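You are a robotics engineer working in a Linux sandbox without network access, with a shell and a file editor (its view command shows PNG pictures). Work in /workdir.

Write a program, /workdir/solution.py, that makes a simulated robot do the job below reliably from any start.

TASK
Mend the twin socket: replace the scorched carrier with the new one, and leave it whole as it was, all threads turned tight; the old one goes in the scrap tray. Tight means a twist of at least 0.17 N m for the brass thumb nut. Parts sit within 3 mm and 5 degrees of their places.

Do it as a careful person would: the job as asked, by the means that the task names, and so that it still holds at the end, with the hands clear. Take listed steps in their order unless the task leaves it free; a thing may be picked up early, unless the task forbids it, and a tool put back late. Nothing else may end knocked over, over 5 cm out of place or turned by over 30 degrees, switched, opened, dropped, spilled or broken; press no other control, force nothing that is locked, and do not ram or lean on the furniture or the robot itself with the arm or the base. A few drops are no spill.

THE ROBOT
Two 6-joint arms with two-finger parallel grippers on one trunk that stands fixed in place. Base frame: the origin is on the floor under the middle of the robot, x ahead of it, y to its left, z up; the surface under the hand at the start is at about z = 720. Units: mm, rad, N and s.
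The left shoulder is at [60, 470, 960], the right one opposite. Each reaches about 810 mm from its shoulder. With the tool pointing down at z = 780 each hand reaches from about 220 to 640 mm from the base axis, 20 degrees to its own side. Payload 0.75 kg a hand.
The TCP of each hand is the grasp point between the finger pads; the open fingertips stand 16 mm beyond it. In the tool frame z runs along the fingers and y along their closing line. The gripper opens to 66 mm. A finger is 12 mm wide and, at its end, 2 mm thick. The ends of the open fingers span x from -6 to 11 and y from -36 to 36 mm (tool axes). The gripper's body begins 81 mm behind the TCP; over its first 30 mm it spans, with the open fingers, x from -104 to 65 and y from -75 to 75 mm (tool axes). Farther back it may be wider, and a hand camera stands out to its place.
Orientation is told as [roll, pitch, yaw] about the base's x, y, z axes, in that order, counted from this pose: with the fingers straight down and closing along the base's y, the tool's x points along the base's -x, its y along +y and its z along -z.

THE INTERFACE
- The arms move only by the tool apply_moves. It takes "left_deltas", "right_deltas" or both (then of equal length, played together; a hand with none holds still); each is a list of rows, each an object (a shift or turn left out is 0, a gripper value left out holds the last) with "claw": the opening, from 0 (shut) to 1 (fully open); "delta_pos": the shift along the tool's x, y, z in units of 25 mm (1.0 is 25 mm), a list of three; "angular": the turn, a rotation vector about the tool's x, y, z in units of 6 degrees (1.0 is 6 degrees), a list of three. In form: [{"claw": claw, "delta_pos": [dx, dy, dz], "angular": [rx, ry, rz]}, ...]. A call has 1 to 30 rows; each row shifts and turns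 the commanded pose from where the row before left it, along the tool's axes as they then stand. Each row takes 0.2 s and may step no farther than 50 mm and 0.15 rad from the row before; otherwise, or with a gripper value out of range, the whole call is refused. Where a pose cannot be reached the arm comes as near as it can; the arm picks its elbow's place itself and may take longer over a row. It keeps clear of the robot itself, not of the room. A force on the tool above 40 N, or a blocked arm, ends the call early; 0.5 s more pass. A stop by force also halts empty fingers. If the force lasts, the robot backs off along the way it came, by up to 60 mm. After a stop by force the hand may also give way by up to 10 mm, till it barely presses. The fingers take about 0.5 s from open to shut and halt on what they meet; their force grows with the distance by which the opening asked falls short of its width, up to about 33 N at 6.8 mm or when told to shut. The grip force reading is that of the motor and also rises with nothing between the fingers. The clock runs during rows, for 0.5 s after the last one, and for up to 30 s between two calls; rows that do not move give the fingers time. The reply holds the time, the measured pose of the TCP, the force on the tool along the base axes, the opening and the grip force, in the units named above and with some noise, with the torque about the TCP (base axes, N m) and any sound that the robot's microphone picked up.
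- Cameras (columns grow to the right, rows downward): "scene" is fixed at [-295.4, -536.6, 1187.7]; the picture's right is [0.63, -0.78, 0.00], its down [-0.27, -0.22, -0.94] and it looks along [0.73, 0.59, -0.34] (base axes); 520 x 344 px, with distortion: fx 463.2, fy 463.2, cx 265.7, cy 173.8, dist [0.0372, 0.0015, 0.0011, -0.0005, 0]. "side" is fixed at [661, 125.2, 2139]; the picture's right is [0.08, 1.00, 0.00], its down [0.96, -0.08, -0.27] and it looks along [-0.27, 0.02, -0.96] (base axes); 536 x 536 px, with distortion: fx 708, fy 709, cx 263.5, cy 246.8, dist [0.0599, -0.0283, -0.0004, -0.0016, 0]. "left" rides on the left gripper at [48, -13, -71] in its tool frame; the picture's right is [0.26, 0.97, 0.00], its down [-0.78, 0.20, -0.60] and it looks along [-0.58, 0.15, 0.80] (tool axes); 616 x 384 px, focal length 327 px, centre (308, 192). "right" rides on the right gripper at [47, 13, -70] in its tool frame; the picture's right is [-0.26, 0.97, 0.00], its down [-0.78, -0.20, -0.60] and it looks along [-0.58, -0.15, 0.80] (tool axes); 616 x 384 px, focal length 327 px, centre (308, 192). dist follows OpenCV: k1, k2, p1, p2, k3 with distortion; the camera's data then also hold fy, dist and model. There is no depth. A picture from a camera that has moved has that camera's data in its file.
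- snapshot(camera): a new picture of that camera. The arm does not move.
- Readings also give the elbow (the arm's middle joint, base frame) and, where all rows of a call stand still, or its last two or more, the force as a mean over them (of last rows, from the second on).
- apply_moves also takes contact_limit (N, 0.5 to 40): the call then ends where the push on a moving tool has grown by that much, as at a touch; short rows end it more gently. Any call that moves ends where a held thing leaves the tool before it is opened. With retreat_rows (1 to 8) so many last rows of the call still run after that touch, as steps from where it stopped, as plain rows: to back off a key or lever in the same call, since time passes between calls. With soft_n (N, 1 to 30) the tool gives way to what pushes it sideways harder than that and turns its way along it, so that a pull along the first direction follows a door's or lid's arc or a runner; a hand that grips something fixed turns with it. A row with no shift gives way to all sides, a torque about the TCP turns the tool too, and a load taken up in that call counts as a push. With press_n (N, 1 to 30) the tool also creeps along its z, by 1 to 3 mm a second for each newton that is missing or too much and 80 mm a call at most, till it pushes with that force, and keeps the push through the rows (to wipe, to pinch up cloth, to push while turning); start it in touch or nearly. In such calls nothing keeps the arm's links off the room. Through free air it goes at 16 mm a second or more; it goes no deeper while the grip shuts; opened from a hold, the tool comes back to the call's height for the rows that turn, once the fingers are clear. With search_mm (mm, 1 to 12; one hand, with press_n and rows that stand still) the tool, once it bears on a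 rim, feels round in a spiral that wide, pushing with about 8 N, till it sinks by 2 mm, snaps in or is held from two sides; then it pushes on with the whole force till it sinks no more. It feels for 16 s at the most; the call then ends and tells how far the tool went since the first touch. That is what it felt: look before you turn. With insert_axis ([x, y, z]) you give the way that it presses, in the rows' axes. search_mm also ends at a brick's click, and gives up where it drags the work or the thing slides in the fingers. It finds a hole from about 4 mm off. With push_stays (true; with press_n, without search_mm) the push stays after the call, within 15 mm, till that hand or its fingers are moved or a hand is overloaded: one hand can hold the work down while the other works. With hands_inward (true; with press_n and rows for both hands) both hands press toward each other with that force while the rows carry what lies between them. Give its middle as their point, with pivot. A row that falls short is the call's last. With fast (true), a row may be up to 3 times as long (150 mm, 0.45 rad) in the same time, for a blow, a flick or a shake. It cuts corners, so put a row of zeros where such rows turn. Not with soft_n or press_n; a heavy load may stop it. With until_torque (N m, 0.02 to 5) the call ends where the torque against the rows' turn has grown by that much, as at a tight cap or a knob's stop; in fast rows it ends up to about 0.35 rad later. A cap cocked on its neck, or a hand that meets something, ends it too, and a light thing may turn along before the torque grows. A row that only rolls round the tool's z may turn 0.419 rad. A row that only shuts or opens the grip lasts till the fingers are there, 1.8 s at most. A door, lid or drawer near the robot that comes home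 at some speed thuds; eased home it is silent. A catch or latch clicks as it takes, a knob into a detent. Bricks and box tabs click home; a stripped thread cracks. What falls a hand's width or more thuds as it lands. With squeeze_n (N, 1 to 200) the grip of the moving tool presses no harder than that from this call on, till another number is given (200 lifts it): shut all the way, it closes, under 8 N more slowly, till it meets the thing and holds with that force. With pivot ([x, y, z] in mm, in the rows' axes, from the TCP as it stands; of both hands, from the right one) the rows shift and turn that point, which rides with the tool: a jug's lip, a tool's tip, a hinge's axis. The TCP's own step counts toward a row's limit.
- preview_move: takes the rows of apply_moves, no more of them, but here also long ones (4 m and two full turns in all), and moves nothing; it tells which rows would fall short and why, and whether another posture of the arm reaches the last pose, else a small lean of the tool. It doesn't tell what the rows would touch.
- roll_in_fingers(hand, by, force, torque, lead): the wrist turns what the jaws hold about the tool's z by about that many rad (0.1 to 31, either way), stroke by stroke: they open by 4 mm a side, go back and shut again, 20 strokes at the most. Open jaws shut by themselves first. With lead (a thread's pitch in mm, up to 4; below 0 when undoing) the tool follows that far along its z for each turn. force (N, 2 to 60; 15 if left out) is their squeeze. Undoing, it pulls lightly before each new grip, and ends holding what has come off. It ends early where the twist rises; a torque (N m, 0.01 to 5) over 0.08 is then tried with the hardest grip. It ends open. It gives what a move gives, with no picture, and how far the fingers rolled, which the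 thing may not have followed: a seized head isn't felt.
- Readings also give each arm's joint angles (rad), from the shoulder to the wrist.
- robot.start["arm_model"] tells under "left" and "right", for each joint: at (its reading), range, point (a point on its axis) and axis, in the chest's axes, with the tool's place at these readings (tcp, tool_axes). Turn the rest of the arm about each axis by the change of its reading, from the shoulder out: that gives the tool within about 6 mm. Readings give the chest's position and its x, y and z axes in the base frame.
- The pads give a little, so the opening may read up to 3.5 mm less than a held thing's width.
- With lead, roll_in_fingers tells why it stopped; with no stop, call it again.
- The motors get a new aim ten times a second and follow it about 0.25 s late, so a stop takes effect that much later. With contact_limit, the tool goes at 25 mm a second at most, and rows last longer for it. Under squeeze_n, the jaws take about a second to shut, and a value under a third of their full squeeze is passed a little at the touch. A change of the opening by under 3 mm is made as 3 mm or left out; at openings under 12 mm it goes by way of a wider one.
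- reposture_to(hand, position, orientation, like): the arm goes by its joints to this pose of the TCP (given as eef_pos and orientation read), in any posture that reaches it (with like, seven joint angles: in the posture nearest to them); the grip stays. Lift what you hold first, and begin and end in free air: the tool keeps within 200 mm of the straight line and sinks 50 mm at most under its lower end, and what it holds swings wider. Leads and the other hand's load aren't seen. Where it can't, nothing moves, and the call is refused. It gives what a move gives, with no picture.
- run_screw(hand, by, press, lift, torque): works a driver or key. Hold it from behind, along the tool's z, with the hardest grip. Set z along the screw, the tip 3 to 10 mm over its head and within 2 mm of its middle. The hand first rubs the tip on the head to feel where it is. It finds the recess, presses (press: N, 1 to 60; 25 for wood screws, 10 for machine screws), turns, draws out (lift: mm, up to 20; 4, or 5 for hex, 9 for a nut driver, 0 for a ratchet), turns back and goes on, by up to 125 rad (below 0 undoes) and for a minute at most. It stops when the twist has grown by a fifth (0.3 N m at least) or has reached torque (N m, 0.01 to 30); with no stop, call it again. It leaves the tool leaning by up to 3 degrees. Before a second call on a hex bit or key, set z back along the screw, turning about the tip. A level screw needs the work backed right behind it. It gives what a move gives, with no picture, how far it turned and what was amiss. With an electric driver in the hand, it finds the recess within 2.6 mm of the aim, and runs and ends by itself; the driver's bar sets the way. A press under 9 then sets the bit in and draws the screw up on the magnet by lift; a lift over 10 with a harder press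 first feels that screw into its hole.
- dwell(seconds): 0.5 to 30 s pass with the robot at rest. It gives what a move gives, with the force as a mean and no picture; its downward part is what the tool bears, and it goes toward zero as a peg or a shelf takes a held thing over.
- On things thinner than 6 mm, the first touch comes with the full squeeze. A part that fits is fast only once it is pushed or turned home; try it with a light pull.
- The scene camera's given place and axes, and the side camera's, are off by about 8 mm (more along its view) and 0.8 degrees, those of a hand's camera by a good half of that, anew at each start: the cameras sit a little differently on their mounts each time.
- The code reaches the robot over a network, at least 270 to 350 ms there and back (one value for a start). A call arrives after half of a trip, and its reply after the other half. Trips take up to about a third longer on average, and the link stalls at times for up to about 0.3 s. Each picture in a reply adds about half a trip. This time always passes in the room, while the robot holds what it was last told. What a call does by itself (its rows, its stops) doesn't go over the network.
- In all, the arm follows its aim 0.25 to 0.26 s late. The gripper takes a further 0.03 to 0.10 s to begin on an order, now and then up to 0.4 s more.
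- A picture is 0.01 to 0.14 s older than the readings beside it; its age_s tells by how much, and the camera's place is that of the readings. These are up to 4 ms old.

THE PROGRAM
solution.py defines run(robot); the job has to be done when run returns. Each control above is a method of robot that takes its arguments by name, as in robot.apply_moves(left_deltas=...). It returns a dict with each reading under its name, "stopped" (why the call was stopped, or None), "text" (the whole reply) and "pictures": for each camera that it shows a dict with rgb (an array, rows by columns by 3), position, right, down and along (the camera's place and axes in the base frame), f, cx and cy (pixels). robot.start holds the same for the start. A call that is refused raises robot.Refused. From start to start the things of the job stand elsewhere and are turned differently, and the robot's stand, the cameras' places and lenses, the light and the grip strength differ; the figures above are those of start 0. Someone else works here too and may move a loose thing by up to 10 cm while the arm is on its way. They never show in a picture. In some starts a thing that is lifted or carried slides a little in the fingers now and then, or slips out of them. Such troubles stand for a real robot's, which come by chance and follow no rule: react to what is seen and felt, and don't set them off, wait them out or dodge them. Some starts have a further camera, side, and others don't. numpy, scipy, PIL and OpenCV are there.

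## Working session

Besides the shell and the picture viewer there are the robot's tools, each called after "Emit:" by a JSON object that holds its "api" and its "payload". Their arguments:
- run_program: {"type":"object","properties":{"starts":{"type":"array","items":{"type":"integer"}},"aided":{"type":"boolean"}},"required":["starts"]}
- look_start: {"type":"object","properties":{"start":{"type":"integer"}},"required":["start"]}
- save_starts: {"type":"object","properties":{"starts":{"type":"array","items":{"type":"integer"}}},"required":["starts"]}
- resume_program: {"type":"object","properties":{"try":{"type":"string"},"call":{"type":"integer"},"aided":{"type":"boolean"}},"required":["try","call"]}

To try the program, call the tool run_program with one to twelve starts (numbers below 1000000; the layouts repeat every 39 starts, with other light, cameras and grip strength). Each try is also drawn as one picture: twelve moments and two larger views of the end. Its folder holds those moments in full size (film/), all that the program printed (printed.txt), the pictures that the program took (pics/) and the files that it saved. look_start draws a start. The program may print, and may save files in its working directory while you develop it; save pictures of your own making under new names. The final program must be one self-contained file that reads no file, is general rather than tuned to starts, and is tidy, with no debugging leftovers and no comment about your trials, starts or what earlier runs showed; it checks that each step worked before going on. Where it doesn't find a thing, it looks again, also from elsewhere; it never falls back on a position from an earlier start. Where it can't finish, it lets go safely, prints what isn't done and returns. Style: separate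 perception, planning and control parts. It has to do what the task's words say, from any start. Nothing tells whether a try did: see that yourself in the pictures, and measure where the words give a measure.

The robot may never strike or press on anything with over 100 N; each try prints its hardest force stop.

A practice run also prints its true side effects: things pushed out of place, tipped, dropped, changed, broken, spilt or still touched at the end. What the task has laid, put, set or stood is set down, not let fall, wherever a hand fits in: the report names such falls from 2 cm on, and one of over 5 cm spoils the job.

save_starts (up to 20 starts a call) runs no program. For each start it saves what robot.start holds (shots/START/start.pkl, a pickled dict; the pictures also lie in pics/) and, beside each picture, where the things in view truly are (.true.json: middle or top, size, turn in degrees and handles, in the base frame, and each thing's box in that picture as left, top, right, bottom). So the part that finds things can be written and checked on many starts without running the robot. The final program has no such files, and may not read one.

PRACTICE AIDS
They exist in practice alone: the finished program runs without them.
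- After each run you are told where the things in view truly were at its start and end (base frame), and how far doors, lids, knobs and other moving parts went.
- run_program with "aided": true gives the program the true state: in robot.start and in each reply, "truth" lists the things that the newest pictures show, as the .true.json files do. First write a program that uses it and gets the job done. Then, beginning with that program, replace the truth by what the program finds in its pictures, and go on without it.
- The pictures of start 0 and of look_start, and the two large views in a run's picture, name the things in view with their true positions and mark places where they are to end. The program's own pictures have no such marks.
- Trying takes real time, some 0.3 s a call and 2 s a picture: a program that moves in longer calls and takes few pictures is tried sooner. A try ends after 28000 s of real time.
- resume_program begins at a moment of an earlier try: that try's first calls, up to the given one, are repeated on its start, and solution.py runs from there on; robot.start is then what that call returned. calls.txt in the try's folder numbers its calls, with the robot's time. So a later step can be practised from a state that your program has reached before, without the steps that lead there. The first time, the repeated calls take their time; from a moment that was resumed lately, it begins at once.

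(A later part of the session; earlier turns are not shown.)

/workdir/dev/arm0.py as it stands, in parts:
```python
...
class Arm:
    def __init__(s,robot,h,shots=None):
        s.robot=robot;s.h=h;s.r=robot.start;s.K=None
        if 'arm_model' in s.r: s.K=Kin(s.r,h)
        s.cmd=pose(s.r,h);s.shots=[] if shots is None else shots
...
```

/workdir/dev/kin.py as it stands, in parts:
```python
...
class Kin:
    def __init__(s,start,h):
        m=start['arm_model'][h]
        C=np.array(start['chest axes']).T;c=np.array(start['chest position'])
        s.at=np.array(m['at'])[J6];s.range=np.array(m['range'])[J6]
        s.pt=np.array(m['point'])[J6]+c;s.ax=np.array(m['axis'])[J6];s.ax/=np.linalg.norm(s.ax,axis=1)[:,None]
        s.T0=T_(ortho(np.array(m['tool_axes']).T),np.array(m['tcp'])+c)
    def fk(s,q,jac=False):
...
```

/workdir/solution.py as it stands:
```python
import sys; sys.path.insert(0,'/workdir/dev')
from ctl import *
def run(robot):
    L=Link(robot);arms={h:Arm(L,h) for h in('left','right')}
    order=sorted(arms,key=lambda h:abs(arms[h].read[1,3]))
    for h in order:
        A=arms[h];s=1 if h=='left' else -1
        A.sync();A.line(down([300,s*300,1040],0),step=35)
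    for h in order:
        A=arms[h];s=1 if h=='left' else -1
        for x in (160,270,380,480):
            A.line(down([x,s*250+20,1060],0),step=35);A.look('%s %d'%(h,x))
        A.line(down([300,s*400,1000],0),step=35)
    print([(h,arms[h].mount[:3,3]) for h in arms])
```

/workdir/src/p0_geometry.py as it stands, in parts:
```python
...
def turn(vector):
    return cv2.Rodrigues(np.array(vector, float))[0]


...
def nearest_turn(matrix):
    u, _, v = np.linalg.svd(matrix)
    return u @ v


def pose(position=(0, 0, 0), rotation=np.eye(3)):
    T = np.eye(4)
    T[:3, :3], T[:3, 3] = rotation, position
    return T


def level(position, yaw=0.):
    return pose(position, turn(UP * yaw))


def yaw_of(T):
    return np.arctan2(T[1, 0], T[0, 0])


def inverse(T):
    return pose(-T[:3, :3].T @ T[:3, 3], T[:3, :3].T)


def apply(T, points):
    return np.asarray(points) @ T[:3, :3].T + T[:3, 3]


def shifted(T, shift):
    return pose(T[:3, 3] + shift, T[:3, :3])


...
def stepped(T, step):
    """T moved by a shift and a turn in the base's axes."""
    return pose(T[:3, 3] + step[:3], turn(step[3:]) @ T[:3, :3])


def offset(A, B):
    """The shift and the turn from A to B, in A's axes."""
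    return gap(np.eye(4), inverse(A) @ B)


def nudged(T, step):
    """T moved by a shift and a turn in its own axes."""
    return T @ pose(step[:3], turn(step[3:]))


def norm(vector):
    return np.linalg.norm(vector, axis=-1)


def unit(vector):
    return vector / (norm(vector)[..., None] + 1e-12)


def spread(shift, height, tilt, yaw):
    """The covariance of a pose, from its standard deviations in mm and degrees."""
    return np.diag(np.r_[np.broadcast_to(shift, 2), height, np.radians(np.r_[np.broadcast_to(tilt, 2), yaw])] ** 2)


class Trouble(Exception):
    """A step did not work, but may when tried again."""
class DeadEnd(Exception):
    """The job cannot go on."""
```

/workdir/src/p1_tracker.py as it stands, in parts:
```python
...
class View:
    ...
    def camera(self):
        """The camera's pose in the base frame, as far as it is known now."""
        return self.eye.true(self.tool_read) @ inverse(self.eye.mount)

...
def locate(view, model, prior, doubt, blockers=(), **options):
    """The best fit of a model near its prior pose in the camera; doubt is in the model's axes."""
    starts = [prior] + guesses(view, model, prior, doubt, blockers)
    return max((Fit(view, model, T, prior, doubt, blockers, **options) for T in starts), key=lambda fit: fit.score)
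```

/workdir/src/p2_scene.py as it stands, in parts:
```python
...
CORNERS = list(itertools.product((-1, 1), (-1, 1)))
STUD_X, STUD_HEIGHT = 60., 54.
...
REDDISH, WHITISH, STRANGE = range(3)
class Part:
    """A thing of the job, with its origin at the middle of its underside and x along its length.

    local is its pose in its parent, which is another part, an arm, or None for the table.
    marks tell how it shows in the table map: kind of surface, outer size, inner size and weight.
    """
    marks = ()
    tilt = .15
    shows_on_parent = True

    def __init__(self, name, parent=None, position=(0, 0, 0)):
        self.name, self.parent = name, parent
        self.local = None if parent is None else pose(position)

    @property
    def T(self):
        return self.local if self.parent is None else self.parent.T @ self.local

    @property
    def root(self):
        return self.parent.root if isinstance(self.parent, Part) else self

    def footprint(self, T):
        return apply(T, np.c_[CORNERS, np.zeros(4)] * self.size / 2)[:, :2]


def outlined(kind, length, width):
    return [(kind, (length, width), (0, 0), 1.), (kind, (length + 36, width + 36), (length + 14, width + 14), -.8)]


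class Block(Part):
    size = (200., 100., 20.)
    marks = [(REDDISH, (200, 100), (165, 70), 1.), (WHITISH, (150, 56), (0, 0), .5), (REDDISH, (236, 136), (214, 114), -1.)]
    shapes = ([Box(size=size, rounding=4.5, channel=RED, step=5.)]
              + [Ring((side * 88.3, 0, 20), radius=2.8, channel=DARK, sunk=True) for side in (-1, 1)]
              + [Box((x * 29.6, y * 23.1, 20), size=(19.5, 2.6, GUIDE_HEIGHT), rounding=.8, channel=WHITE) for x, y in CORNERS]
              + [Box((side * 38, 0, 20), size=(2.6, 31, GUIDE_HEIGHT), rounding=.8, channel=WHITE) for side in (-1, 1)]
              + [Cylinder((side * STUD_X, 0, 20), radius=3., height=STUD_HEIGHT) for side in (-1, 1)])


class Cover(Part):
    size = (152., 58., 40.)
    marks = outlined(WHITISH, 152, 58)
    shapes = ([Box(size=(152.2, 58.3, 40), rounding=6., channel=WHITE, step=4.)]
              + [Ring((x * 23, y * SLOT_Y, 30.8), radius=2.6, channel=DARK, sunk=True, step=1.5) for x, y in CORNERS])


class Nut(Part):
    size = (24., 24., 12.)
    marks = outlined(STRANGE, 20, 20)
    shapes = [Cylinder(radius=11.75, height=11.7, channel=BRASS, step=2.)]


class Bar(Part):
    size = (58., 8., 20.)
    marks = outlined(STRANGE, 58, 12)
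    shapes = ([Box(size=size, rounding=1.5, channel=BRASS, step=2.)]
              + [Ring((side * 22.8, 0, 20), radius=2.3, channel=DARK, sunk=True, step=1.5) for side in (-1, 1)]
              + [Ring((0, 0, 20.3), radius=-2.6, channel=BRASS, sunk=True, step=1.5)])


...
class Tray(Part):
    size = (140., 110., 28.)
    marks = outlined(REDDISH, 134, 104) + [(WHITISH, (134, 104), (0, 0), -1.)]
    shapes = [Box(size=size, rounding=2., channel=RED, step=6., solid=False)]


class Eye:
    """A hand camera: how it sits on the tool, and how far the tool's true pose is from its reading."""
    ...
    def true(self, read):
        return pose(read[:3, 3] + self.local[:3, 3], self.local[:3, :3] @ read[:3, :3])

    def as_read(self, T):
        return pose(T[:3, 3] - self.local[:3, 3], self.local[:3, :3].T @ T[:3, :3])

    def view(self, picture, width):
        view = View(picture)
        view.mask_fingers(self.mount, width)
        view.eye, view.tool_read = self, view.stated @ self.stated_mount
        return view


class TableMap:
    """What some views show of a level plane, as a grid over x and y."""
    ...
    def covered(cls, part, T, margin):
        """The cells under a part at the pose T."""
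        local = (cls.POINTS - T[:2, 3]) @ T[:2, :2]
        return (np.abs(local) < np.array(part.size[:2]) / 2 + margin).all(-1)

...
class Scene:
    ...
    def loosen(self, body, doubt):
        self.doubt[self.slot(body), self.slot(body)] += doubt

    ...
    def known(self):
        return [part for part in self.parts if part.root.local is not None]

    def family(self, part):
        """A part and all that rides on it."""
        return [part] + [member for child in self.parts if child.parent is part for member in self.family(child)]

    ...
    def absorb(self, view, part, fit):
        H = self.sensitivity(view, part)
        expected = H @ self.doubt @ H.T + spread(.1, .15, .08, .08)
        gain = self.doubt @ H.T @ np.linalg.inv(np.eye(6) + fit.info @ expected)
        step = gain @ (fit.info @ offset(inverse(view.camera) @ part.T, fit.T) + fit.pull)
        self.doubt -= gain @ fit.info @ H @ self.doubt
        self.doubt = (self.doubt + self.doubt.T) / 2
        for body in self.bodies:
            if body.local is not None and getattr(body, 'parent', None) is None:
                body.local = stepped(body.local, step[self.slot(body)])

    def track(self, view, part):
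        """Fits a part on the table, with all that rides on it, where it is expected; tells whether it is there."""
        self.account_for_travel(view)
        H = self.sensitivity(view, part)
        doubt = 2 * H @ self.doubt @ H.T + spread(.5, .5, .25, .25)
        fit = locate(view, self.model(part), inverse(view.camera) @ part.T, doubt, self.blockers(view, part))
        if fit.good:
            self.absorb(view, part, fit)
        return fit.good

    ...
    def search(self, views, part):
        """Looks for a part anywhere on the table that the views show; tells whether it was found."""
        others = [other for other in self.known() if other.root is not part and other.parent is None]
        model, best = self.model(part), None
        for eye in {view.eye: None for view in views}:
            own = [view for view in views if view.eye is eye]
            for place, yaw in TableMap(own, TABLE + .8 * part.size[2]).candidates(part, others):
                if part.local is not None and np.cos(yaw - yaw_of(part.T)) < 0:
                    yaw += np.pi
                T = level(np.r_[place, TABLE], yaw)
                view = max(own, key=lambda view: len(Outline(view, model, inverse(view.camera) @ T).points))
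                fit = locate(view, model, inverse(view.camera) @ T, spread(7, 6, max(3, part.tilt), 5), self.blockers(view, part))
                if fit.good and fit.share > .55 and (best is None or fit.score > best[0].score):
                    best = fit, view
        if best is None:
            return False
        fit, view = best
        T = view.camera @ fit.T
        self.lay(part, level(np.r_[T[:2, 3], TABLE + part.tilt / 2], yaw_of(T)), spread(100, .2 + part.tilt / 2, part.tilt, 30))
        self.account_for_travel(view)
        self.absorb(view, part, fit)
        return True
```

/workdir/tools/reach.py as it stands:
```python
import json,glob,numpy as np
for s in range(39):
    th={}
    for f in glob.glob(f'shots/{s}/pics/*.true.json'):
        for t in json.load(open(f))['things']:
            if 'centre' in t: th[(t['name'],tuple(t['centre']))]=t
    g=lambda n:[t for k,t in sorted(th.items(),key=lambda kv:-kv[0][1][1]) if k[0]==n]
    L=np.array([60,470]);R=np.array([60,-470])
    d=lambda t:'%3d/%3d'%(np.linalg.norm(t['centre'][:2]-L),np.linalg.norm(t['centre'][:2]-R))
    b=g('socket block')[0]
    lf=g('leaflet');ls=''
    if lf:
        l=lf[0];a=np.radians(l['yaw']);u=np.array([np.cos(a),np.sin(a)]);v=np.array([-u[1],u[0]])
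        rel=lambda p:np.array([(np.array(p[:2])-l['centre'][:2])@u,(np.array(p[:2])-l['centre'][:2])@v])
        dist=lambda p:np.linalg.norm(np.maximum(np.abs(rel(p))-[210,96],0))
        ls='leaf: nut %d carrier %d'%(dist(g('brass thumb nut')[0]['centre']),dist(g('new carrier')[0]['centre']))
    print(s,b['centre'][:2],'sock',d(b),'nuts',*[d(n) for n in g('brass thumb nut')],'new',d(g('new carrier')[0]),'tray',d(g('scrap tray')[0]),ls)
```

View /workdir/start0/pics/000_side.png

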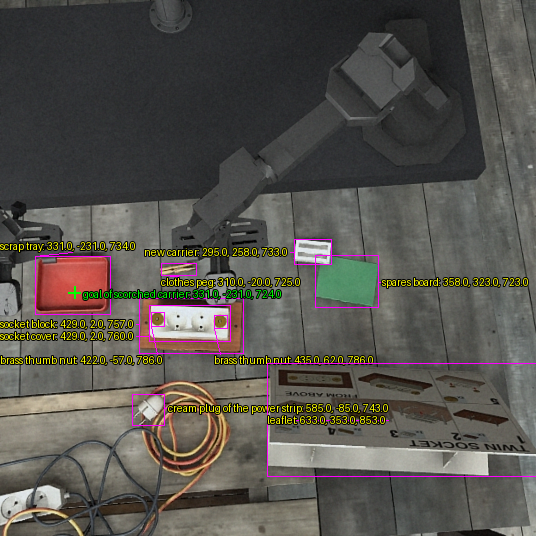

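```bash
cd /workdir && cat runs/012_start7/solution.py; echo ------; cat runs/013_start7/solution.py; echo; head -c 3000 summ.txt; python3 tools/reach.py
```

```text
import sys; sys.path.insert(0,'/workdir/dev')
from ctl import *
def tp(t,dz=0): return T_(rv([0,0,np.radians(t['yaw'])]),np.array(t['centre'])+[0,0,dz])
def run(robot):
    L,(A,B)=restore(robot,'011_start7/ck_s8')
    N=('brass thumb nut',)
    up=lambda d,**k:A.line(shifted(A.true(),Z*d),**k)
    def blk(): return tp(things(L.r,'socket block')[0],-17)
    def park(x,y,tag):
        A.grip(0,squeeze_n=15);h=A.true()[2,3]-786;print('h',h)
        up(12,step=3);A.show('lift',*N);up(30);A.look(tag+' lifted')
        A.line(down([x,y,830],-1.27));A.goto(down([x,y,722+h],-1.27),xy=2);A.show('down',*N);A.look(tag+' down');A.grip(40);up(30);A.look(tag+' parked');A.show('parked',*N);up(70)
    park(465,290,'n1')
    B=blk();at=lambda x,y,z,yaw=0:B@down([x,y,z],yaw)
    M=block_model()+cover_model()+moved(nut_model(),T_(p=(60,0,40)))
    def see(tag,sp):
        V=A.look(tag);f=locate(V,M,inv(V.cam)@B,sp,pivot=(0,0,40));A.anchor(V,f.T,B)
        print(tag,'%.2f'%f.share,A.dp,np.degrees(logR(A.dR)),'tool in block',apply(inv(B),A.true()[:3,3]))
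    A.goto(at(60,0,80),xy=2);see('hover',sig(4,4,1,2))
    A.goto(at(60,0,58.5));see('low',sig(2,2,1,1))
    A.goto(at(60,0,58.5))
    lo=A.q[5]-np.pi/2
    A.grip(0,squeeze_n=15);A.grip(34);A.roll(lo)
    for k in range(9):
        A.grip(0,squeeze_n=200 if k==0 else 15)
        if k==0: A.roll(lo+.3,step=.1);A.show('first',*N)
        A.roll(lo+1.5*np.pi,dz=.7);A.show('rolled',*N)
        A.grip(34)
        A.roll(lo)
    park(465,240,'n2')
    checkpoint('nuts',L,(A,B))
    B=blk();M=block_model()+cover_model()
    A.grip(66,squeeze_n=200)
    A.goto(at(0,0,90),xy=2);see('cover hover',sig(4,4,1,2))
    A.goto(at(0,0,62));see('cover hover',sig(2,2,1,1))
    A.goto(at(0,0,62))
    A.goto(at(0,0,36));see('cover low',sig(2,2,1,1));A.show('low','socket cover')
    A.grip(0,squeeze_n=30);A.show('shut','socket cover')
    for i in range(4): up(15,step=3);A.show('lift','socket cover','socket block')
    A.look('cover up');up(20)
    A.line(down([480,90,850],-1.27));A.goto(down([480,90,757],-1.27),xy=2);A.show('down','socket cover');A.grip(66);up(60);A.look('cover parked');up(40)
    checkpoint('cover',L,(A,B))
    B=blk()
    for x,y,z,yaw in [(0,0,110,0),(30,0,85,0),(0,0,75,0),(0,30,85,np.pi/2),(0,0,70,np.pi/2),(-30,0,85,np.pi)]:
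        A.line(at(x,y,z,yaw));A.look('inside')
    print(L.r['truth'])
------
import sys; sys.path.insert(0,'/workdir/dev')
from ctl import *
def tp(t,dz=0): return T_(rv([0,0,np.radians(t['yaw'])]),np.array(t['centre'])+[0,0,dz])
def run(robot):
    L,(A,B)=restore(robot,'012_start7/ck_nuts')
    up=lambda d,**k:A.line(shifted(A.true(),Z*d),**k)
    def blk(): return tp(things(L.r,'socket block')[0],-17)
    at=lambda x,y,z,yaw=0:B@down([x,y,z],yaw)
    def see(tag,sp):
        V=A.look(tag);f=locate(V,M,inv(V.cam)@B,sp,pivot=(0,0,40));A.anchor(V,f.T,B)
    B=blk();M=block_model()+cover_model()
    A.grip(66,squeeze_n=200)
    A.goto(at(0,0,62),xy=1);see('cover hover',sig(4,4,1,2))
    A.goto(at(0,0,62))
    A.goto(at(0,0,36))
    A.grip(0,squeeze_n=30)
    up(60,step=4);up(20)
    A.line(down([480,90,850],-1.27));A.show('over','socket cover');print(A.mid*1e3,A.half*1e3)
    A.line(down([480,90,770],-1.27));A.show('near','socket cover');print(A.mid*1e3,A.half*1e3)
    for z in range(767,748,-3):
        A.line(down([480,90,z],-1.27),learn=False);A.show('z%d'%z,'socket cover')
    A.grip(66);up(60);A.look('cover parked');up(40)
    checkpoint('cover',L,(A,B))
    B=blk()
    for x,y,z,yaw in [(0,0,110,0),(30,0,85,0),(0,0,75,0),(0,30,85,np.pi/2),(0,0,70,np.pi/2),(-30,0,85,np.pi),(10,0,75,np.pi),(0,-20,80,-np.pi/2)]:
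        A.line(at(x,y,z,yaw));A.look('inside')
    print([t for t in L.r['truth'] if 'carrier' in t['name'] or 'bar' in t['name']])

== 0 ['scene', 'right', 'left', 'side'] [343.9, 83.2, 976.2] [354.5, -222.7, 1058.3] [-0.0, 0.1, 960.0] [-295.4 -536.6 1187.7]
    brass thumb nut [422.0, -57.0, 786.0] [25.0, 25.0, 13.0] -96.0 0 [780.0, 793.0] 
    brass thumb nut [435.0, 62.0, 786.0] [25.0, 25.0, 13.0] -96.0 0 [780.0, 793.0] 
    clothes peg [310.0, -20.0, 725.0] [72.0, 12.0, 10.0] -85.0 0 [720.0, 730.0] 
    contact bar [419.0, 3.0, 758.0] [58.0, 8.0, 20.0] -96.0 0 [748.0, 768.0] 
    contact bar [438.0, 1.0, 758.0] [58.0, 8.0, 20.0] -96.0 0 [748.0, 768.0] 
    cream plug of the power strip [585.0, -85.0, 743.0] [35.0, 37.0, 65.0] -139.0 92 [720.0, 765.0] 
    leaflet [633.0, 353.0, 853.0] [420.0, 193.0, 265.0] -96.0 0 [720.0, 985.0] 
    new carrier [295.0, 258.0, 733.0] [72.0, 42.0, 17.0] -101.0 6 [720.0, 745.0] 
    scrap tray [331.0, -231.0, 734.0] [140.0, 110.0, 28.0] -93.0 0 [720.0, 748.0] 
    socket block [429.0, 2.0, 757.0] [200.0, 100.0, 74.0] -96.0 0 [720.0, 794.0] 
    socket cover [429.0, 2.0, 760.0] [152.0, 58.0, 40.0] -96.0 0 [740.0, 780.0] 
    spares board [358.0, 323.0, 723.0] [120.0, 90.0, 6.0] -104.0 0 [720.0, 726.0] 
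== 1 ['scene', 'right', 'left', 'side'] [416.7, 362.3, 981.3] [287.2, -36.7, 1040.7] [-0.2, -0.0, 959.8] [-267.9 -521.7 1179. ]
    brass thumb nut [446.0, 103.0, 786.0] [25.0, 25.0, 13.0] -93.0 0 [780.0, 793.0] 
    brass thumb nut [451.0, 222.0, 786.0] [25.0, 25.0, 13.0] -93.0 0 [780.0, 793.0] 
    clothes peg [310.0, 80.0, 725.0] [72.0, 12.0, 10.0] -85.0 0 [720.0, 730.0] 
    contact bar [439.0, 163.0, 758.0] [58.0, 8.0, 20.0] -93.0 0 [748.0, 768.0] 
    cream plug of the power strip [585.0, 15.0, 743.0] [35.0, 37.0, 65.0] -139.0 92 [720.0, 765.0] 
    leaflet [634.0, 464.0, 853.0] [420.0, 193.0, 265.0] -92.0 0 [720.0, 985.0] 
    new carrier [355.0, 506.0, 732.0] [72.0, 42.0, 17.0] -22.0 7 [720.0, 744.0] 
    scrap tray [264.0, -130.0, 734.0] [140.0, 110.0, 28.0] -63.0 0 [720.0, 748.0] 
    socket block [449.0, 162.0, 757.0] [200.0, 100.0, 74.0] -93.0 0 [720.0, 794.0] 
    socket cover [449.0, 162.0, 760.0] [152.0, 58.0, 40.0] -93.0 0 [740.0, 780.0] 
    spares board [307.0, 441.0, 723.0] [120.0, 90.0, 6.0] -123.0 0 [720.0, 726.0] 
    tool drawer [303.0, -156.0, 606.0] None None None None {'handles': [[138.0, -156.0, 625.0]], 'moves': 'slides', 'axis': [-1.0, 0.0, 0.0], 'now': 0.0, 'shut_open': [0.0, 260.0]}
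== 2 ['scene', 'right', 'left', 'side'] [405.9, 415.1, 1057.5] [289.3, 5.6, 943.2] [-0.2, -0.1, 960.3] [  84.8 1126.3 1174.4]
    brass thumb nut [403.0, 162.0, 786.0] [25.0, 25.0, 13.0] -109.0 0 [780.0, 793.0] 
    brass thumb nut [442.0, 275.0, 786.0] [25.0, 25.0, 13.0] -109.0 0 [780.0, 793.0] 
    clothes peg [310.0, 130.0, 725.0] [72.0, 12.0, 10.0] -85.0 0 [720.0, 730.0] 
    cream plug of the power strip [585.0, 65.0, 743.0] [35.0, 37.0, 65.0] -139.0 92 [720.0, 765.0] 
    leaflet [640.0, 522.0, 853.0] [420.0, 193.0, 265.0] -92.0 0 [720.0, 985.0] 
    new carrier [345.0, 418.0, 734.0] [72.0, 42.0, 17.0] 94.0 0 [726.0, 743.0] 
   0 [429.0, 2.0] sock 595/599 nuts 554/650 639/549 new 316/764 tray 751/361 leaf: nut 122 carrier 230
1 [449.0, 162.0] sock 496/742 nuts 463/794 532/690 new 297/1019 tray 633/396 leaf: nut 87 carrier 184
2 [423.0, 219.0] sock 441/778 nuts 428/837 460/719 new 289/932 tray 616/473 leaf: nut 103 carrier 195
3 [526.0, 327.0] sock 487/923 nuts 467/971 512/874 new 267/970 tray 677/543 leaf: nut 101 carrier 297
4 [463.0, -90.0] sock 689/553 nuts 640/594 741/517 new 269/853 tray 697/341 
5 [451.0, -31.0] sock 635/587 nuts 586/630 687/548 new 251/841 tray 855/357 
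6 [433.0, 10.0] sock 592/607 nuts 544/654 642/564 new 222/869 tray 654/375 leaf: nut 125 carrier 191
7 [381.0, 194.0] sock 423/737 nuts 374/783 474/694 new 296/901 tray 703/484 leaf: nut 160 carrier 187
8 [475.0, 188.0] sock 501/777 nuts 465/825 542/731 new 303/962 tray 607/535 leaf: nut 104 carrier 225
9 [467.0, 342.0] sock 426/908 nuts 413/962 447/854 new 274/830 tray 708/363 leaf: nut 117 carrier 266
10 [470.0, 224.0] sock 478/806 nuts 448/857 513/756 new 268/867 tray 609/471 leaf: nut 76 carrier 238
11 [425.0, 185.0] sock 463/749 nuts 421/798 508/703 new 277/968 tray 614/445 leaf: nut 124 carrier 203
12 [404.0, 238.0] sock 414/787 nuts 387/842 448/731 new 325/930 tray 670/514 leaf: nut 138 carrier 192
13 [508.0, 183.0] sock 532/791 nuts 513/847 556/736 new 291/971 tray 659/441 
14 [537.0, 198.0] sock 549/820 nuts 527/873 577/769 new 355/756 tray 781/449 leaf: nut 74 carrier 287
15 [414.0, 113.0] sock 502/682 nuts 459/732 548/633 new 195/918 tray 645/405 leaf: nut 103 carrier 309
16 [474.0, 111.0] sock 547/713 nuts 499/753 597/675 new 350/865 tray 786/399 leaf: nut 121 carrier 194
17 [354.0, 243.0] sock 371/771 nuts 353/831 397/712 new 342/989 tray 663/539 leaf: nut 160 carrier 159
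18 [489.0, 298.0] sock 462/879 nuts 440/931 490/829 new 368/1064 tray 724/593 leaf: nut 147 carrier 178
19 [579.0, 228.0] sock 572/869 nuts 533/905 615/836 new 332/885 tray 587/539 
20 [429.0, -10.0] sock 605/589 nuts 553/631 659/550 new 269/810 tray 626/408 
21 [416.0, 135.0] sock 488/701 nuts 457/759 524/646 new 201/880 tray 757/367 leaf: nut 73 carrier 258
22 [390.0, 81.0] sock 510/642 nuts 466/694 556/590 new 277/949 tray 554/456 leaf: nut 139 carrier 176
23 [446.0, 40.0] sock 577/639 nuts 530/685 626/597 new 299/755 tray 723/409 leaf: nut 131 carrier 303
24 [480.0, 143.0] sock 532/743 nuts 487/784 580/704 new 306/917 tray 658/468 leaf: nut 119 carrier 148
25 [431.0, 138.0] sock 497/712 nuts 460/764 538/660 new 200/940 tray 628/450 leaf: nut 105 carrier 180
26 [274.0, 192.0] sock 350/695 nuts 299/750 403/642 new 251/965 tray 677/426 leaf: nut 176 carrier 157
27 [462.0, 76.0] sock 562/678 nuts 514/719 613/640 new 302/906 tray 710/412 leaf: nut 156 carrier 224
28 [382.0, 238.0] sock 396/777 nuts 368/834 431/721 new 285/938 tray 632/518 leaf: nut 101 carrier 169
29 [223.0, 104.0] sock 400/596 nuts 346/654 455/538 new 283/859 tray 731/381 leaf: nut 263 carrier 199
30 [533.0, 247.0] sock 522/858 nuts 520/916 531/799 new 369/1001 tray 702/500 
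31 [460.0, 261.0] sock 451/833 nuts 434/890 474/777 new 254/1016 tray 638/485 leaf: nut 76 carrier 234
32 [521.0, 158.0] sock 556/779 nuts 520/825 596/734 new 339/853 tray 702/453 
33 [571.0, 165.0] sock 595/815 nuts 568/863 626/767 new 326/852 tray 713/480 
34 [439.0, 158.0] sock 490/733 nuts 462/789 524/679 new 320/760 tray 727/416 
35 [570.0, 274.0] sock 546/902 nuts 538/957 559/848 new 336/1047 tray 721/543 
36 [477.0, 68.0] sock 579/680 nuts 564/740 600/622 new 351/868 tray 640/397 
37 [525.0, 159.0] sock 559/782 nuts 533/834 588/731 new 350/939 tray 690/516 
38 [387.0, 240.0] sock 399/781 nuts 374/838 432/724 new 232/910 tray 671/425 leaf: nut 129 carrier 250
```

View /tmp/m.png

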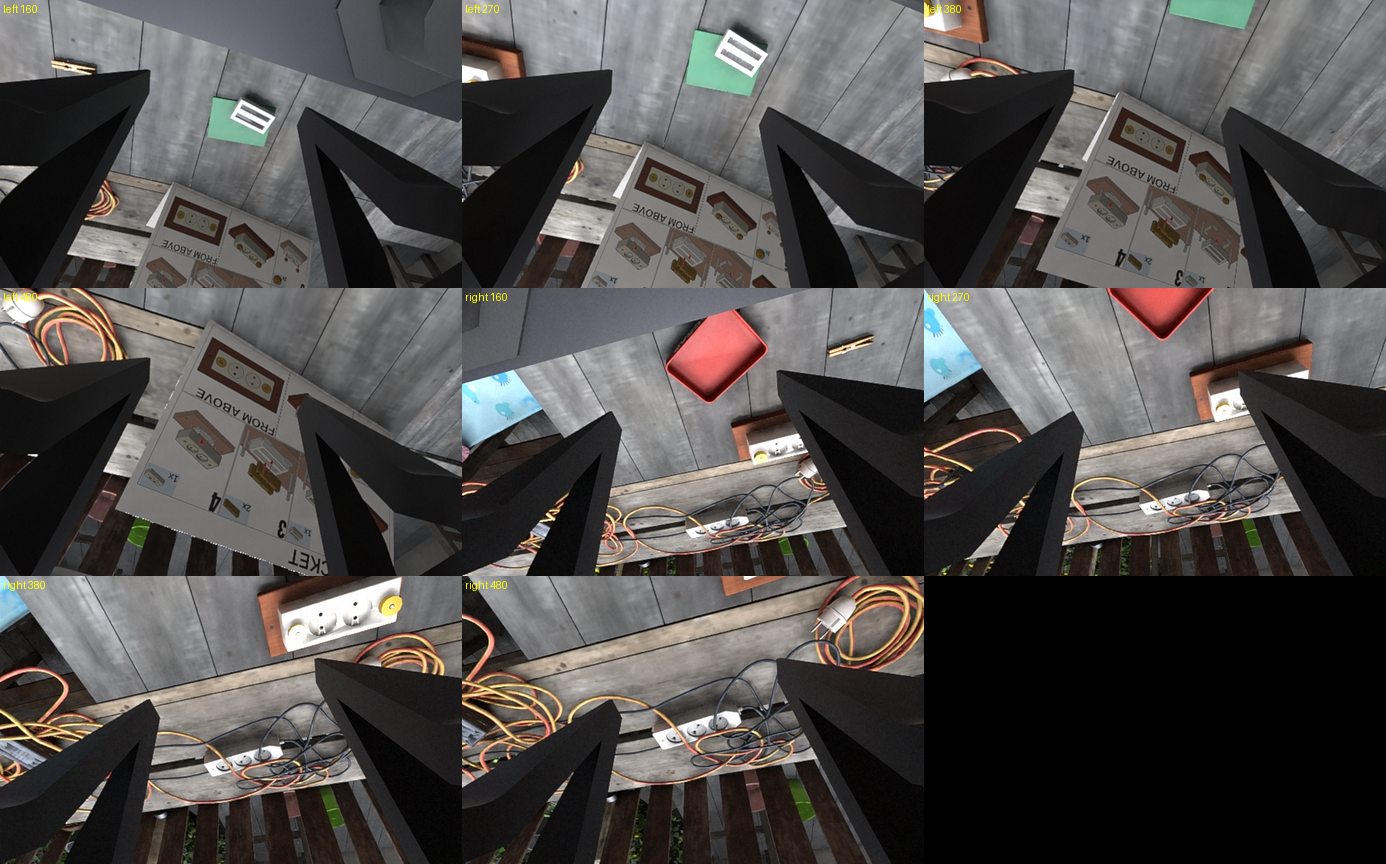

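```bash
cd /workdir && python3 - <<'E'
import re
p='src/p2_scene.py'; s=open(p).read()
s=s.replace('''    marks tell how it shows in the table map: kind of surface, outer size, inner size and weight.
    """
    marks = ()
    tilt = .15
    shows_on_parent = True
''','''    marks tell how it shows in the table map: kind of surface, outer size, inner size and weight.
    It is gripped across its width, with the fingertips at tip_height above its underside.
    """
    marks = ()
    tilt = .15
    blur = spread(.1, .15, .08, .08)
    shows_on_parent = True
    tip_height, opening, squeeze = 4., 58., 20.
    turns, leans = np.radians([0, 180]), np.radians([-10, 0, 8, 16, 23, 30])
''')
s=s.replace('''    marks = outlined(WHITISH, 152, 58)
''','''    marks = outlined(WHITISH, 152, 58)
    tip_height, opening, squeeze = 20., 66., 25.
''')
s=s.replace('''    marks = outlined(STRANGE, 20, 20)
''','''    marks = outlined(STRANGE, 20, 20)
    tip_height, opening, squeeze = 2.3, 36., 15.
    turns, leans = np.radians(np.arange(0, 360, 45)), [0.]
''')
s=s.replace('''    marks = outlined(STRANGE, 58, 12)
''','''    marks = outlined(STRANGE, 58, 12)
    tip_height, opening = 11.5, 14.5
''')
s=s.replace('''    marks = outlined(REDDISH, 134, 104) + [(WHITISH, (134, 104), (0, 0), -1.)]
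''','''    marks = outlined(REDDISH, 134, 104) + [(WHITISH, (134, 104), (0, 0), -1.)]
    blur = spread(3, 4, 3, 2)
''')
s=s.replace("expected = H @ self.doubt @ H.T + spread(.1, .15, .08, .08)","expected = H @ self.doubt @ H.T + part.blur")
s=s.replace('''    def as_read(self, T):
        return pose(T[:3, 3] - self.local[:3, 3], self.local[:3, :3].T @ T[:3, :3])
''','''    def as_read(self, T):
        """The readings for one true pose or for an array of them."""
        read = np.array(T)
        read[..., :3, 3] -= self.local[:3, 3]
        read[..., :3, :3] = self.local[:3, :3].T @ read[..., :3, :3]
        return read
''')
s=s.replace('''        doubt = 2 * H @ self.doubt @ H.T + spread(.5, .5, .25, .25)
        fit = locate(view, self.model(part), inverse(view.camera) @ part.T, doubt, self.blockers(view, part))
        if fit.good:
''','''        doubt = 2 * H @ self.doubt @ H.T + spread(.5, .5, .25, .25) + part.blur
        model, expected, blockers = self.model(part), inverse(view.camera) @ part.T, self.blockers(view, part)
        fit = locate(view, model, expected, doubt, blockers)
        if fit.share < .7:
            wider = locate(view, model, expected, doubt + spread(15, 0, 0, 8), blockers)
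            if wider.good and wider.share > max(.6, fit.share + .1):
                self.loosen(part, spread(30, 0, 0, 15))
                fit = wider
        if fit.good:
''')
s=s.replace('''    def footprint(self, T):
        return apply(T, np.c_[CORNERS, np.zeros(4)] * self.size / 2)[:, :2]
''','''    @property
    def height(self):
        return self.size[2]

    def corners(self, T):
        """The corners of its underside when it is at T."""
        return apply(T, np.c_[CORNERS, np.zeros(4)] * self.size / 2)
''')
s=s.replace('''    size = (200., 100., 20.)
''','''    size = (200., 100., 20.)
    height = size[2] + STUD_HEIGHT + 4
''')
open(p,'w').write(s)
E
cat > src/p3_planning.py <<'E'
# ======================================================================================
# Planning
# ======================================================================================

FINGERTIP = 17.
LONGEST_REACH, NUT_REACH = 594., 582.
OUT_OF_REACH = 1e3


def rolled(T, angle):
    """The tool pose T after the last joint has turned on by the angle."""
    return T @ level((0, 0, 0), -angle)


def at_height(T, height):
    return shifted(T, UP * (height - T[2, 3]))


class Kinematics:
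    """The six moving joints of an arm, in terms of the poses that the robot reads."""
    JOINTS = [0, 1, 3, 4, 5, 6]

    def __init__(self, start, side):
        model, chest = start['arm_model'][side], pose(start['chest position'], nearest_turn(np.array(start['chest axes']).T))
        self.zero = np.array(model['at'])[self.JOINTS]
        self.points = apply(chest, model['point'])[self.JOINTS]
        self.axes = unit(np.array(model['axis']) @ chest[:3, :3].T)[self.JOINTS]
        self.tool = chest @ pose(model['tcp'], nearest_turn(np.array(model['tool_axes']).T))
        self.shoulder, elbow, wrist = self.points[[1, 2, 4]]
        self.length, self.hand_length = norm(elbow - self.shoulder) + norm(wrist - elbow), norm(self.tool[:3, 3] - wrist)

    def forward(self, joints):
        """The tool's pose, and how it follows each joint."""
        T, points, axes = np.eye(4), [], []
        for point, axis, angle in zip(self.points, self.axes, joints - self.zero):
            points.append(apply(T, point))
            axes.append(T[:3, :3] @ axis)
            R = turn(axis * angle)
            T = T @ pose(point - R @ point, R)
        T = T @ self.tool
        return T, np.c_[np.cross(axes, T[:3, 3] - points), axes].T

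    def solve(self, T, joints):
        """The joint angles for the pose T that are next to the given ones."""
        weights = np.repeat([1., 200.], 3)
        for _ in range(50):
            reached, J = self.forward(joints)
            miss, J = gap(reached, T) * weights, J * weights[:, None]
            if np.abs(miss).max() < 1e-3:
                break
            step = np.linalg.solve(J.T @ J + np.eye(6), J.T @ miss)
            joints = joints + step / max(1, np.abs(step).max() / .3)
        return joints

    def wrist(self, T):
        """The way from the shoulder to the wrist."""
        return T[..., :3, 3] - self.hand_length * T[..., :3, 2] - self.shoulder

    def posture(self, T):
        """The wrist's distance from the shoulder, its bend and the hand's roll, for one pose or many."""
        wrist, fingers, closing = self.wrist(T), T[..., :3, 2], T[..., :3, 1]
        slope = np.arccos(np.minimum(norm(wrist) / self.length, 1)) - np.arcsin(unit(wrist)[..., 2])
        forearm = unit(wrist * [1, 1, 0]) * np.cos(slope)[..., None] - UP * np.sin(slope)[..., None]
        hinge = np.cross(forearm, fingers)
        bend = np.arctan2((hinge * unit(np.cross(UP, wrist))).sum(-1), (forearm * fingers).sum(-1))
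        return norm(wrist), bend, np.arctan2((np.cross(closing, hinge) * fingers).sum(-1), (hinge * closing).sum(-1))

    def within_reach(self, T):
        wrist = self.wrist(T)
        return shifted(T, -unit(wrist) * max(0, norm(wrist) - LONGEST_REACH - 5))

    def path(self, A, B, step):
        """Poses along the straight way from A to B that keep the hand's roll within its range."""
        first, last = self.posture(A)[2], self.posture(B)[2]
        way = gap(rolled(A, -first), rolled(B, -last))
        count = int(np.ceil(max(norm(way[:3]) / step, norm(way[3:]) / .09, abs(last - first) / .11, 1)))
        shares = np.arange(1, count + 1) / count
        if count > 1:
            shares = np.r_[.35 / count, shares[:-1], 1 - .3 / count, 1]
        return [self.within_reach(rolled(stepped(rolled(A, -first), way * share), first + (last - first) * share))
                for share in shares]


def grasps(part):
    """The tool's possible poses in the part's frame, and what their leans cost."""
    poses, costs = [], []
    for yaw, lean in itertools.product(part.turns, part.leans):
        R = turn(UP * yaw) @ FINGERS_DOWN @ turn(Y * lean)
        poses.append(pose(UP * (part.tip_height + 6) - R[:, 2] * (FINGERTIP - 6), R))
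        costs.append((lean / (.35 if lean > 0 else .2)) ** 2)
    return np.array(poses), np.array(costs)


def hand_points(opening):
    """Points on the fingers, the gripper's body and the camera."""
    finger = np.vstack(FINGER_PIECES + [[(12, 13, -10), (-11, 13, -10)]]) + Y * opening / 2
    body = list(itertools.product((-104, -62, -20, 22, 65), (-75, -38, 0, 38, 75), (-81,)))
    return np.vstack([finger, finger * [1, -1, 1], body, [(48, 0, -52), (72, 0, -66)]])


class Planner:
    """Chooses arms, grasps, places to put things down, and heights to travel at."""

    def __init__(self, scene, arms):
        self.scene, self.arms = scene, arms
        self.unfit = np.ones(TableMap.POINTS.shape[:2], np.float32)

    def map_table(self, views):
        """Notes what is bare table: the seen, plain stretch between the things that stand on it."""
        table = TableMap(views, TABLE + 3)
        corners = np.vstack([part.corners(part.T)[:, :2] for part in self.scene.standing()])
        corners = np.r_[corners, np.c_[np.full(len(corners), corners[:, 0].min()), corners[:, 1]]]
        cells = np.round((corners - TableMap.POINTS[0, 0]) / TableMap.CELL).astype(np.int32)
        between = cv2.fillConvexPoly(np.zeros(self.unfit.shape, np.uint8), cv2.convexHull(cells[:, ::-1].copy()), 1)
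        beyond = cv2.distanceTransform(1 - between, cv2.DIST_L2, 3) * TableMap.CELL
        clutter = cv2.blur(table.kinds[..., STRANGE], (3, 3)) > .5
        self.unfit = np.maximum(np.maximum(clutter, .3 * ~table.seen), np.clip(beyond / 80, 0, 1)).astype(np.float32)

    def avoid(self, part, T):
        self.unfit[TableMap.covered(part, T, 5)] = 1

    def strain(self, arm, tools, part, apart=()):
        """What it costs to have the tool at each of these poses, working on the part among the others."""
        distance, bend, roll = arm.kinematics.posture(arm.eye.as_read(tools))
        cost = (np.maximum(distance - 520, 0) / 30) ** 2 + (np.maximum(.7 - bend, 0) / .2) ** 2 + .05 * roll ** 2
        barred = (distance > LONGEST_REACH - 5) | (bend < .15) | (bend > 2.1) | (np.abs(roll) > 2.8)
        points = hand_points(part.opening) @ np.swapaxes(tools[..., :3, :3], -1, -2) + tools[..., None, :3, 3]
        for other in self.scene.standing():
            if other not in apart:
                local = np.abs(apply(inverse(other.T), points))
                cost = cost + 30 * (local < [other.size[0] / 2 + 8, other.size[1] / 2 + 8, other.height + 8]).all(-1).any(-1)
        return cost + OUT_OF_REACH * barred

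    def grasp(self, part, goals=(), onto=None, arms=None, source=True):
        """The cheapest cost, arm and grasp for taking the part and setting it at one of the goals."""
        poses, leaning = grasps(part)
        options = []
        for arm in arms or self.arms:
            cost = leaning.copy()
            if source:
                cost += self.strain(arm, part.T @ poses, part, [part.root])
            if len(goals):
                cost += self.strain(arm, np.array(goals)[:, None] @ poses, part, [part.root, onto.root]).min(0)
            options.append((cost.min(), arm, poses[cost.argmin()]))
        return min(options, key=lambda option: option[0])

    def seat(self, arm, part, onto, seats):
        """Of equal seats for a held part, the one that suits the arm best."""
        tools = onto.T @ np.array(seats) @ inverse(part.local)
        return seats[self.strain(arm, tools, part, [onto.root]).argmin()]

    def parking(self, arm, part, taker=None, worth=OUT_OF_REACH):
        """A free place on the table for a held part; worth is what it may cost to have it in the taker's reach."""
        crowded = np.zeros_like(self.unfit)
        for other in self.scene.standing():
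            crowded[TableMap.covered(other, other.T, 10)] = 1
        places, costs = [], []
        for turned in np.radians(np.arange(-180, 180, 30)):
            yaw, cost = yaw_of(part.T) + turned, .1 * turned ** 2
            for grid, margin, weight in ((self.unfit, 12, 60), (self.unfit, 30, 8), (crowded, 15, 400), (crowded, 45, 15)):
                size = np.array(part.size[:2]) + 2 * margin
                stamp = TableMap.stamp(size, yaw, norm(size) / 2)
                cost = cost + weight * cv2.filter2D(grid, -1, stamp / stamp.sum(), borderType=cv2.BORDER_REPLICATE)
            cost = (cost + norm(TableMap.POINTS - part.T[:2, 3]) / 250 + TableMap.POINTS[..., 0] / 200)[::4, ::4].ravel()
            for cell in np.argsort(cost)[:500]:
                places.append(level(np.r_[TableMap.POINTS[::4, ::4].reshape(-1, 2)[cell], TABLE], yaw))
                costs.append(cost[cell])
        places = np.array(places)
        costs = np.array(costs) + self.strain(arm, places @ inverse(part.local), part)
        if taker is not None:
            poses, leaning = grasps(part)
            costs += np.min([self.strain(taker, places @ grasp, part) + lean for grasp, lean in zip(poses, leaning)], axis=0).clip(0, worth)
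        if costs.min() >= OUT_OF_REACH:
            raise DeadEnd(f'there is no place to put the {part.name} down')
        return places[costs.argmin()]

    def travel_height(self, arm, goal):
        """The tool's lowest height that takes the fingers and their load over all on the way."""
        here, load = arm.T, arm.held
        way = here[:3, 3] + np.linspace(0, 1, 30)[:, None] * (goal[:3, 3] - here[:3, 3])
        radius, below, top = 55., FINGERTIP + 12, TABLE + 15
        if load is not None:
            radius = max(radius, norm(np.array(load.size[:2])) / 2 + 15)
            below = max(here[2, 3] - load.corners(load.T)[:, 2].min(), FINGERTIP)
        for other in self.scene.standing():
            outside = np.abs(apply(inverse(other.T), way)[:, :2]) - np.array(other.size[:2]) / 2
            if norm(np.maximum(outside, 0)).min() < radius:
                top = max(top, other.T[2, 3] + other.height)
        return top + 10 + below

    def nut_arm(self, nut, shift=np.zeros(3)):
        """The arm that is nearest to a nut's stud, and its wrist's distance when it works there."""
        tool = shifted(self.scene.block.T @ nut.seat @ pose(UP * 45, FINGERS_DOWN), shift)
        return min(((arm, norm(arm.kinematics.wrist(arm.eye.as_read(tool)))) for arm in self.arms), key=lambda pair: pair[1])

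    def socket_shift(self):
        """The shortest slide of the socket that brings both nuts well within reach."""
        block = self.scene.block
        taken = self.unfit >= 1
        for other in self.scene.standing():
            taken |= TableMap.covered(other, other.T, 10)
        taken &= ~TableMap.covered(block, block.T, 22)

        def cost(shift):
            short = max(self.nut_arm(nut, shift)[1] for nut in self.scene.nuts) - (NUT_REACH - 8)
            return norm(shift) + 20 * max(short, 0) + .3 * taken[TableMap.covered(block, shifted(block.T, shift), 5)].sum()
        return min((turn(UP * yaw) @ X * length for yaw in np.radians(range(90, 271, 15)) for length in range(10, 130, 8)), key=cost)

    @staticmethod
    def viewpoint(arm, point, height):
        """A tool pose at that height from which the camera looks at the point."""
        way = (point - arm.kinematics.shoulder) * [1, 1, 0]
        position = arm.kinematics.shoulder * [1, 1, 0] + unit(way) * np.clip(norm(way) - 45, 170, 500) + UP * height
        return level(position, np.arctan2(way[1], way[0])) @ pose(rotation=FINGERS_DOWN)

E
cat > src/p4_control.py <<'E'
# ======================================================================================
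# Control
# ======================================================================================

FULL_OPENING = 66.
HARDEST_GRIP = 200.


class Link:
    """The robot and its latest readings."""

    def __init__(self, robot):
        self.robot, self.readings = robot, robot.start

    def call(self, control, **arguments):
        try:
            reply = getattr(self.robot, control)(**arguments)
        except self.robot.Refused as refusal:
            raise Trouble(f'a call was refused: {refusal}')
        if 'time_s' in reply:
            self.readings = reply
        return reply


class JointLag:
    """How far each joint stays behind its command: by a sag, and by friction against the way it goes."""

    def __init__(self):
        self.sag = np.array([0, -.018, -.008, 0, 0, 0])
        self.friction = np.array([.003, .015, .009, .003, .003, .002])
        self.doubt = np.array([np.diag(pair) for pair in zip([2, 10, 6, 2, 3, 2], [2, 6, 4, 2, 2, 2])]) ** 2 * 1e-6

    def learn(self, before, after, command, ways, travel):
        for joint, way in enumerate(ways):
            doubt, lag = self.doubt[joint], command[joint] - after[joint] - self.sag[joint]
            doubt += np.diag(self.friction[joint] * np.array([.12 + travel / 300, .04])) ** 2
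            if (after[joint] - before[joint]) * way > .003 or lag * way > self.friction[joint]:
                H = np.array([1, way])
                gain = doubt @ H / (H @ doubt @ H + .0022 ** 2)
                change = gain * (lag - way * self.friction[joint])
                self.sag[joint] += change[0]
                self.friction[joint] = np.clip(self.friction[joint] + change[1], .002, .04)
                doubt -= np.outer(gain, H @ doubt)


class Arm:
    """Moves one arm. Goals are true poses; the eye turns them into the poses that the robot reads."""

    def __init__(self, link, side):
        self.link, self.side = link, side
        self.kinematics, self.lag = Kinematics(link.readings, side), JointLag()
        self.eye = Eye(link.readings['pictures'][side], self.read, self.width)
        self.command, self.command_known = self.read, False
        self.held = None

    def reading(self, name):
        return self.link.readings[f'{self.side}_{name}']

    @property
    def read(self):
        return pose(self.reading('eef_pos'), Rotation.from_euler('xyz', self.reading('orientation')).as_matrix() @ FINGERS_DOWN)

    @property
    def T(self):
        return self.eye.true(self.read)

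    @property
    def width(self):
        return self.reading('gripper_width')

    @property
    def joints(self):
        return self.kinematics.solve(self.read, np.array(self.reading('joint angles'))[Kinematics.JOINTS])

    def look(self):
        return self.eye.view(self.link.call('snapshot', camera=self.side)['pictures'][self.side], self.width)

    def grip(self, opening, squeeze=HARDEST_GRIP):
        self.link.call('apply_moves', **{f'{self.side}_deltas': [{'claw': opening / FULL_OPENING}]}, squeeze_n=squeeze)

    def renew_command(self):
        """Commands the pose that the hand is in, so that later steps start from a known command."""
        self.command = self.kinematics.forward(self.joints + self.lag.sag)[0]
        orientation = Rotation.from_matrix(self.command[:3, :3] @ FINGERS_DOWN).as_euler('xyz')
        self.link.call('reposture_to', hand=self.side, position=self.command[:3, 3].tolist(),
                       orientation=orientation.tolist(), like=self.reading('joint angles'))
        self.command_known = True

    def send(self, commands, **options):
        """Plays commanded poses; returns why the robot stopped early, if it did."""
        rows = []
        for command in commands:
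            step = offset(self.command, command)
            most = .41 if norm(step[:5]) < 1e-6 else .145
            count = int(np.ceil(max(norm(step[:3]) / 45, norm(step[3:]) / most, 1e-9)))
            for left in range(count, 0, -1):
                part = np.round(offset(self.command, command) / left, 9)
                rows.append({'delta_pos': (part[:3] / 25).tolist(), 'angular': (part[3:] / np.radians(6)).tolist()})
                self.command = nudged(self.command, part)
        for first in range(0, len(rows), 30):
            known, self.command_known = self.command_known, False
            stopped = self.link.call('apply_moves', **{f'{self.side}_deltas': rows[first:first + 30]}, **options)['stopped']
            if stopped:
                self.command = self.read
                return stopped
            self.command_known = known
        return None

    def follow(self, postures, free=True, ease=0., least=.0015):
        """Goes through joint postures, leading each joint by its lag; free is whether the hand touches nothing."""
        before, start, lag = self.joints, self.read, self.lag
        lead = np.clip(self.kinematics.solve(self.command, before) - before, lag.sag - .6 * lag.friction, lag.sag + .6 * lag.friction)
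        ways, last, commands = np.zeros(6), before.copy(), []
        for joints in postures:
            moves = np.abs(joints - last) > least
            ways[moves], last[moves] = np.sign(joints - last)[moves], joints[moves]
            lead = np.where(ways != 0, lag.sag + ways * lag.friction, lead)
            commands.append(joints + lead)
        final = commands[-1]
        commands += [final, final, final - ease * ways * lag.friction] if ease else [final]
        stopped = self.send([self.kinematics.forward(joints)[0] for joints in commands])
        if stopped:
            raise Trouble(stopped)
        if free:
            lag.learn(before, self.joints, final, ways, norm(gap(start, self.read)[:3]))

    def line(self, goal, step=25., free=True):
        postures = [self.joints]
        for T in self.kinematics.path(self.read, self.eye.as_read(goal), step):
            postures.append(self.kinematics.solve(T, postures[-1]))
        self.follow(postures[1:], free)

    def settle(self, goal, across=.5, upward=1.5, angle=.012, tries=8):
        """Works off what is left of the way to the goal, moving as few joints as will do."""
        weights = 1 / np.array([across, across, upward, angle, angle, angle])
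        for _ in range(tries):
            miss, joints = gap(self.read, self.eye.as_read(goal)) * weights, self.joints
            if max(norm(miss[:2]), np.abs(miss[2:]).max()) < 1:
                return
            J, options = self.kinematics.forward(joints)[1] * weights[:, None], []
            for use in list(itertools.product((0, 1), repeat=6))[1:]:
                step = np.linalg.lstsq(J * use, miss, rcond=1e-9)[0] * use
                options.append((np.sum((J @ step - miss) ** 2) + .5 * np.sum((J * use * .0016) ** 2), step))
            step = min(options, key=lambda option: option[0])[1]
            self.follow([joints + step * min(.9, .03 / np.abs(step).max())], ease=.6, least=1e-6)

    def goto(self, goal, **tolerances):
        if norm(gap(self.T, goal) * [1, 1, 1, 100, 100, 100]) > 3:
            self.line(goal, 12.)
        self.settle(goal, **tolerances)

    def rise(self, by, step=8., free=True):
        self.line(shifted(self.T, UP * by), step, free)

    def travel(self, goal, height):
        """Goes to the goal, crossing over at that height or more."""
        if height > self.T[2, 3] + 3:
            self.rise(height - self.T[2, 3], 20.)
        if not self.command_known:
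            self.renew_command()
        self.line(at_height(goal, max(goal[2, 3], height)), 30.)
        if height > goal[2, 3] + 3:
            self.line(goal, 15.)

    def lower(self, goal, beyond, step=4.):
        """Goes down to a little beyond the goal unless something holds the hand up; returns its height over the goal."""
        aim = left = self.T[2, 3] - goal[2, 3]
        while aim > -beyond:
            aim = max(aim - step, -beyond)
            self.line(shifted(goal, UP * aim), 3., free=False)
            before, left = left, self.T[2, 3] - goal[2, 3]
            if left - aim > 2.5 and before - left < step / 2:
                break
        return left

    def relax(self):
        """Takes back what the command presses with."""
        self.send([self.kinematics.forward(self.joints + self.lag.sag)[0]])

    def roll(self, to, step=.4, **options):
        """Turns the last joint alone; returns why the robot stopped early, if it did."""
        angle = to - self.kinematics.solve(self.command, self.joints)[5]
        count = max(1, int(np.ceil(abs(angle) / step)))
        return self.send([rolled(self.command, angle * (index + 1) / count) for index in range(count)], **options)

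E
python3 - <<'E'
p='/workdir/src/p2_scene.py'; s=open(p).read()
s=s.replace('''        self.local = None if parent is None else pose(position)
''','''        self.seat = pose(position)
        self.local = None if parent is None else self.seat
''')
s=s.replace('''    def family(self, part):''','''    def standing(self):
        return [part for part in self.known() if part.parent is None]

    def family(self, part):''')
s=s.replace("others = [other for other in self.known() if other.root is not part and other.parent is None]","others = [other for other in self.standing() if other is not part]")
open(p,'w').write(s)
E
```

```text
(no output)
```

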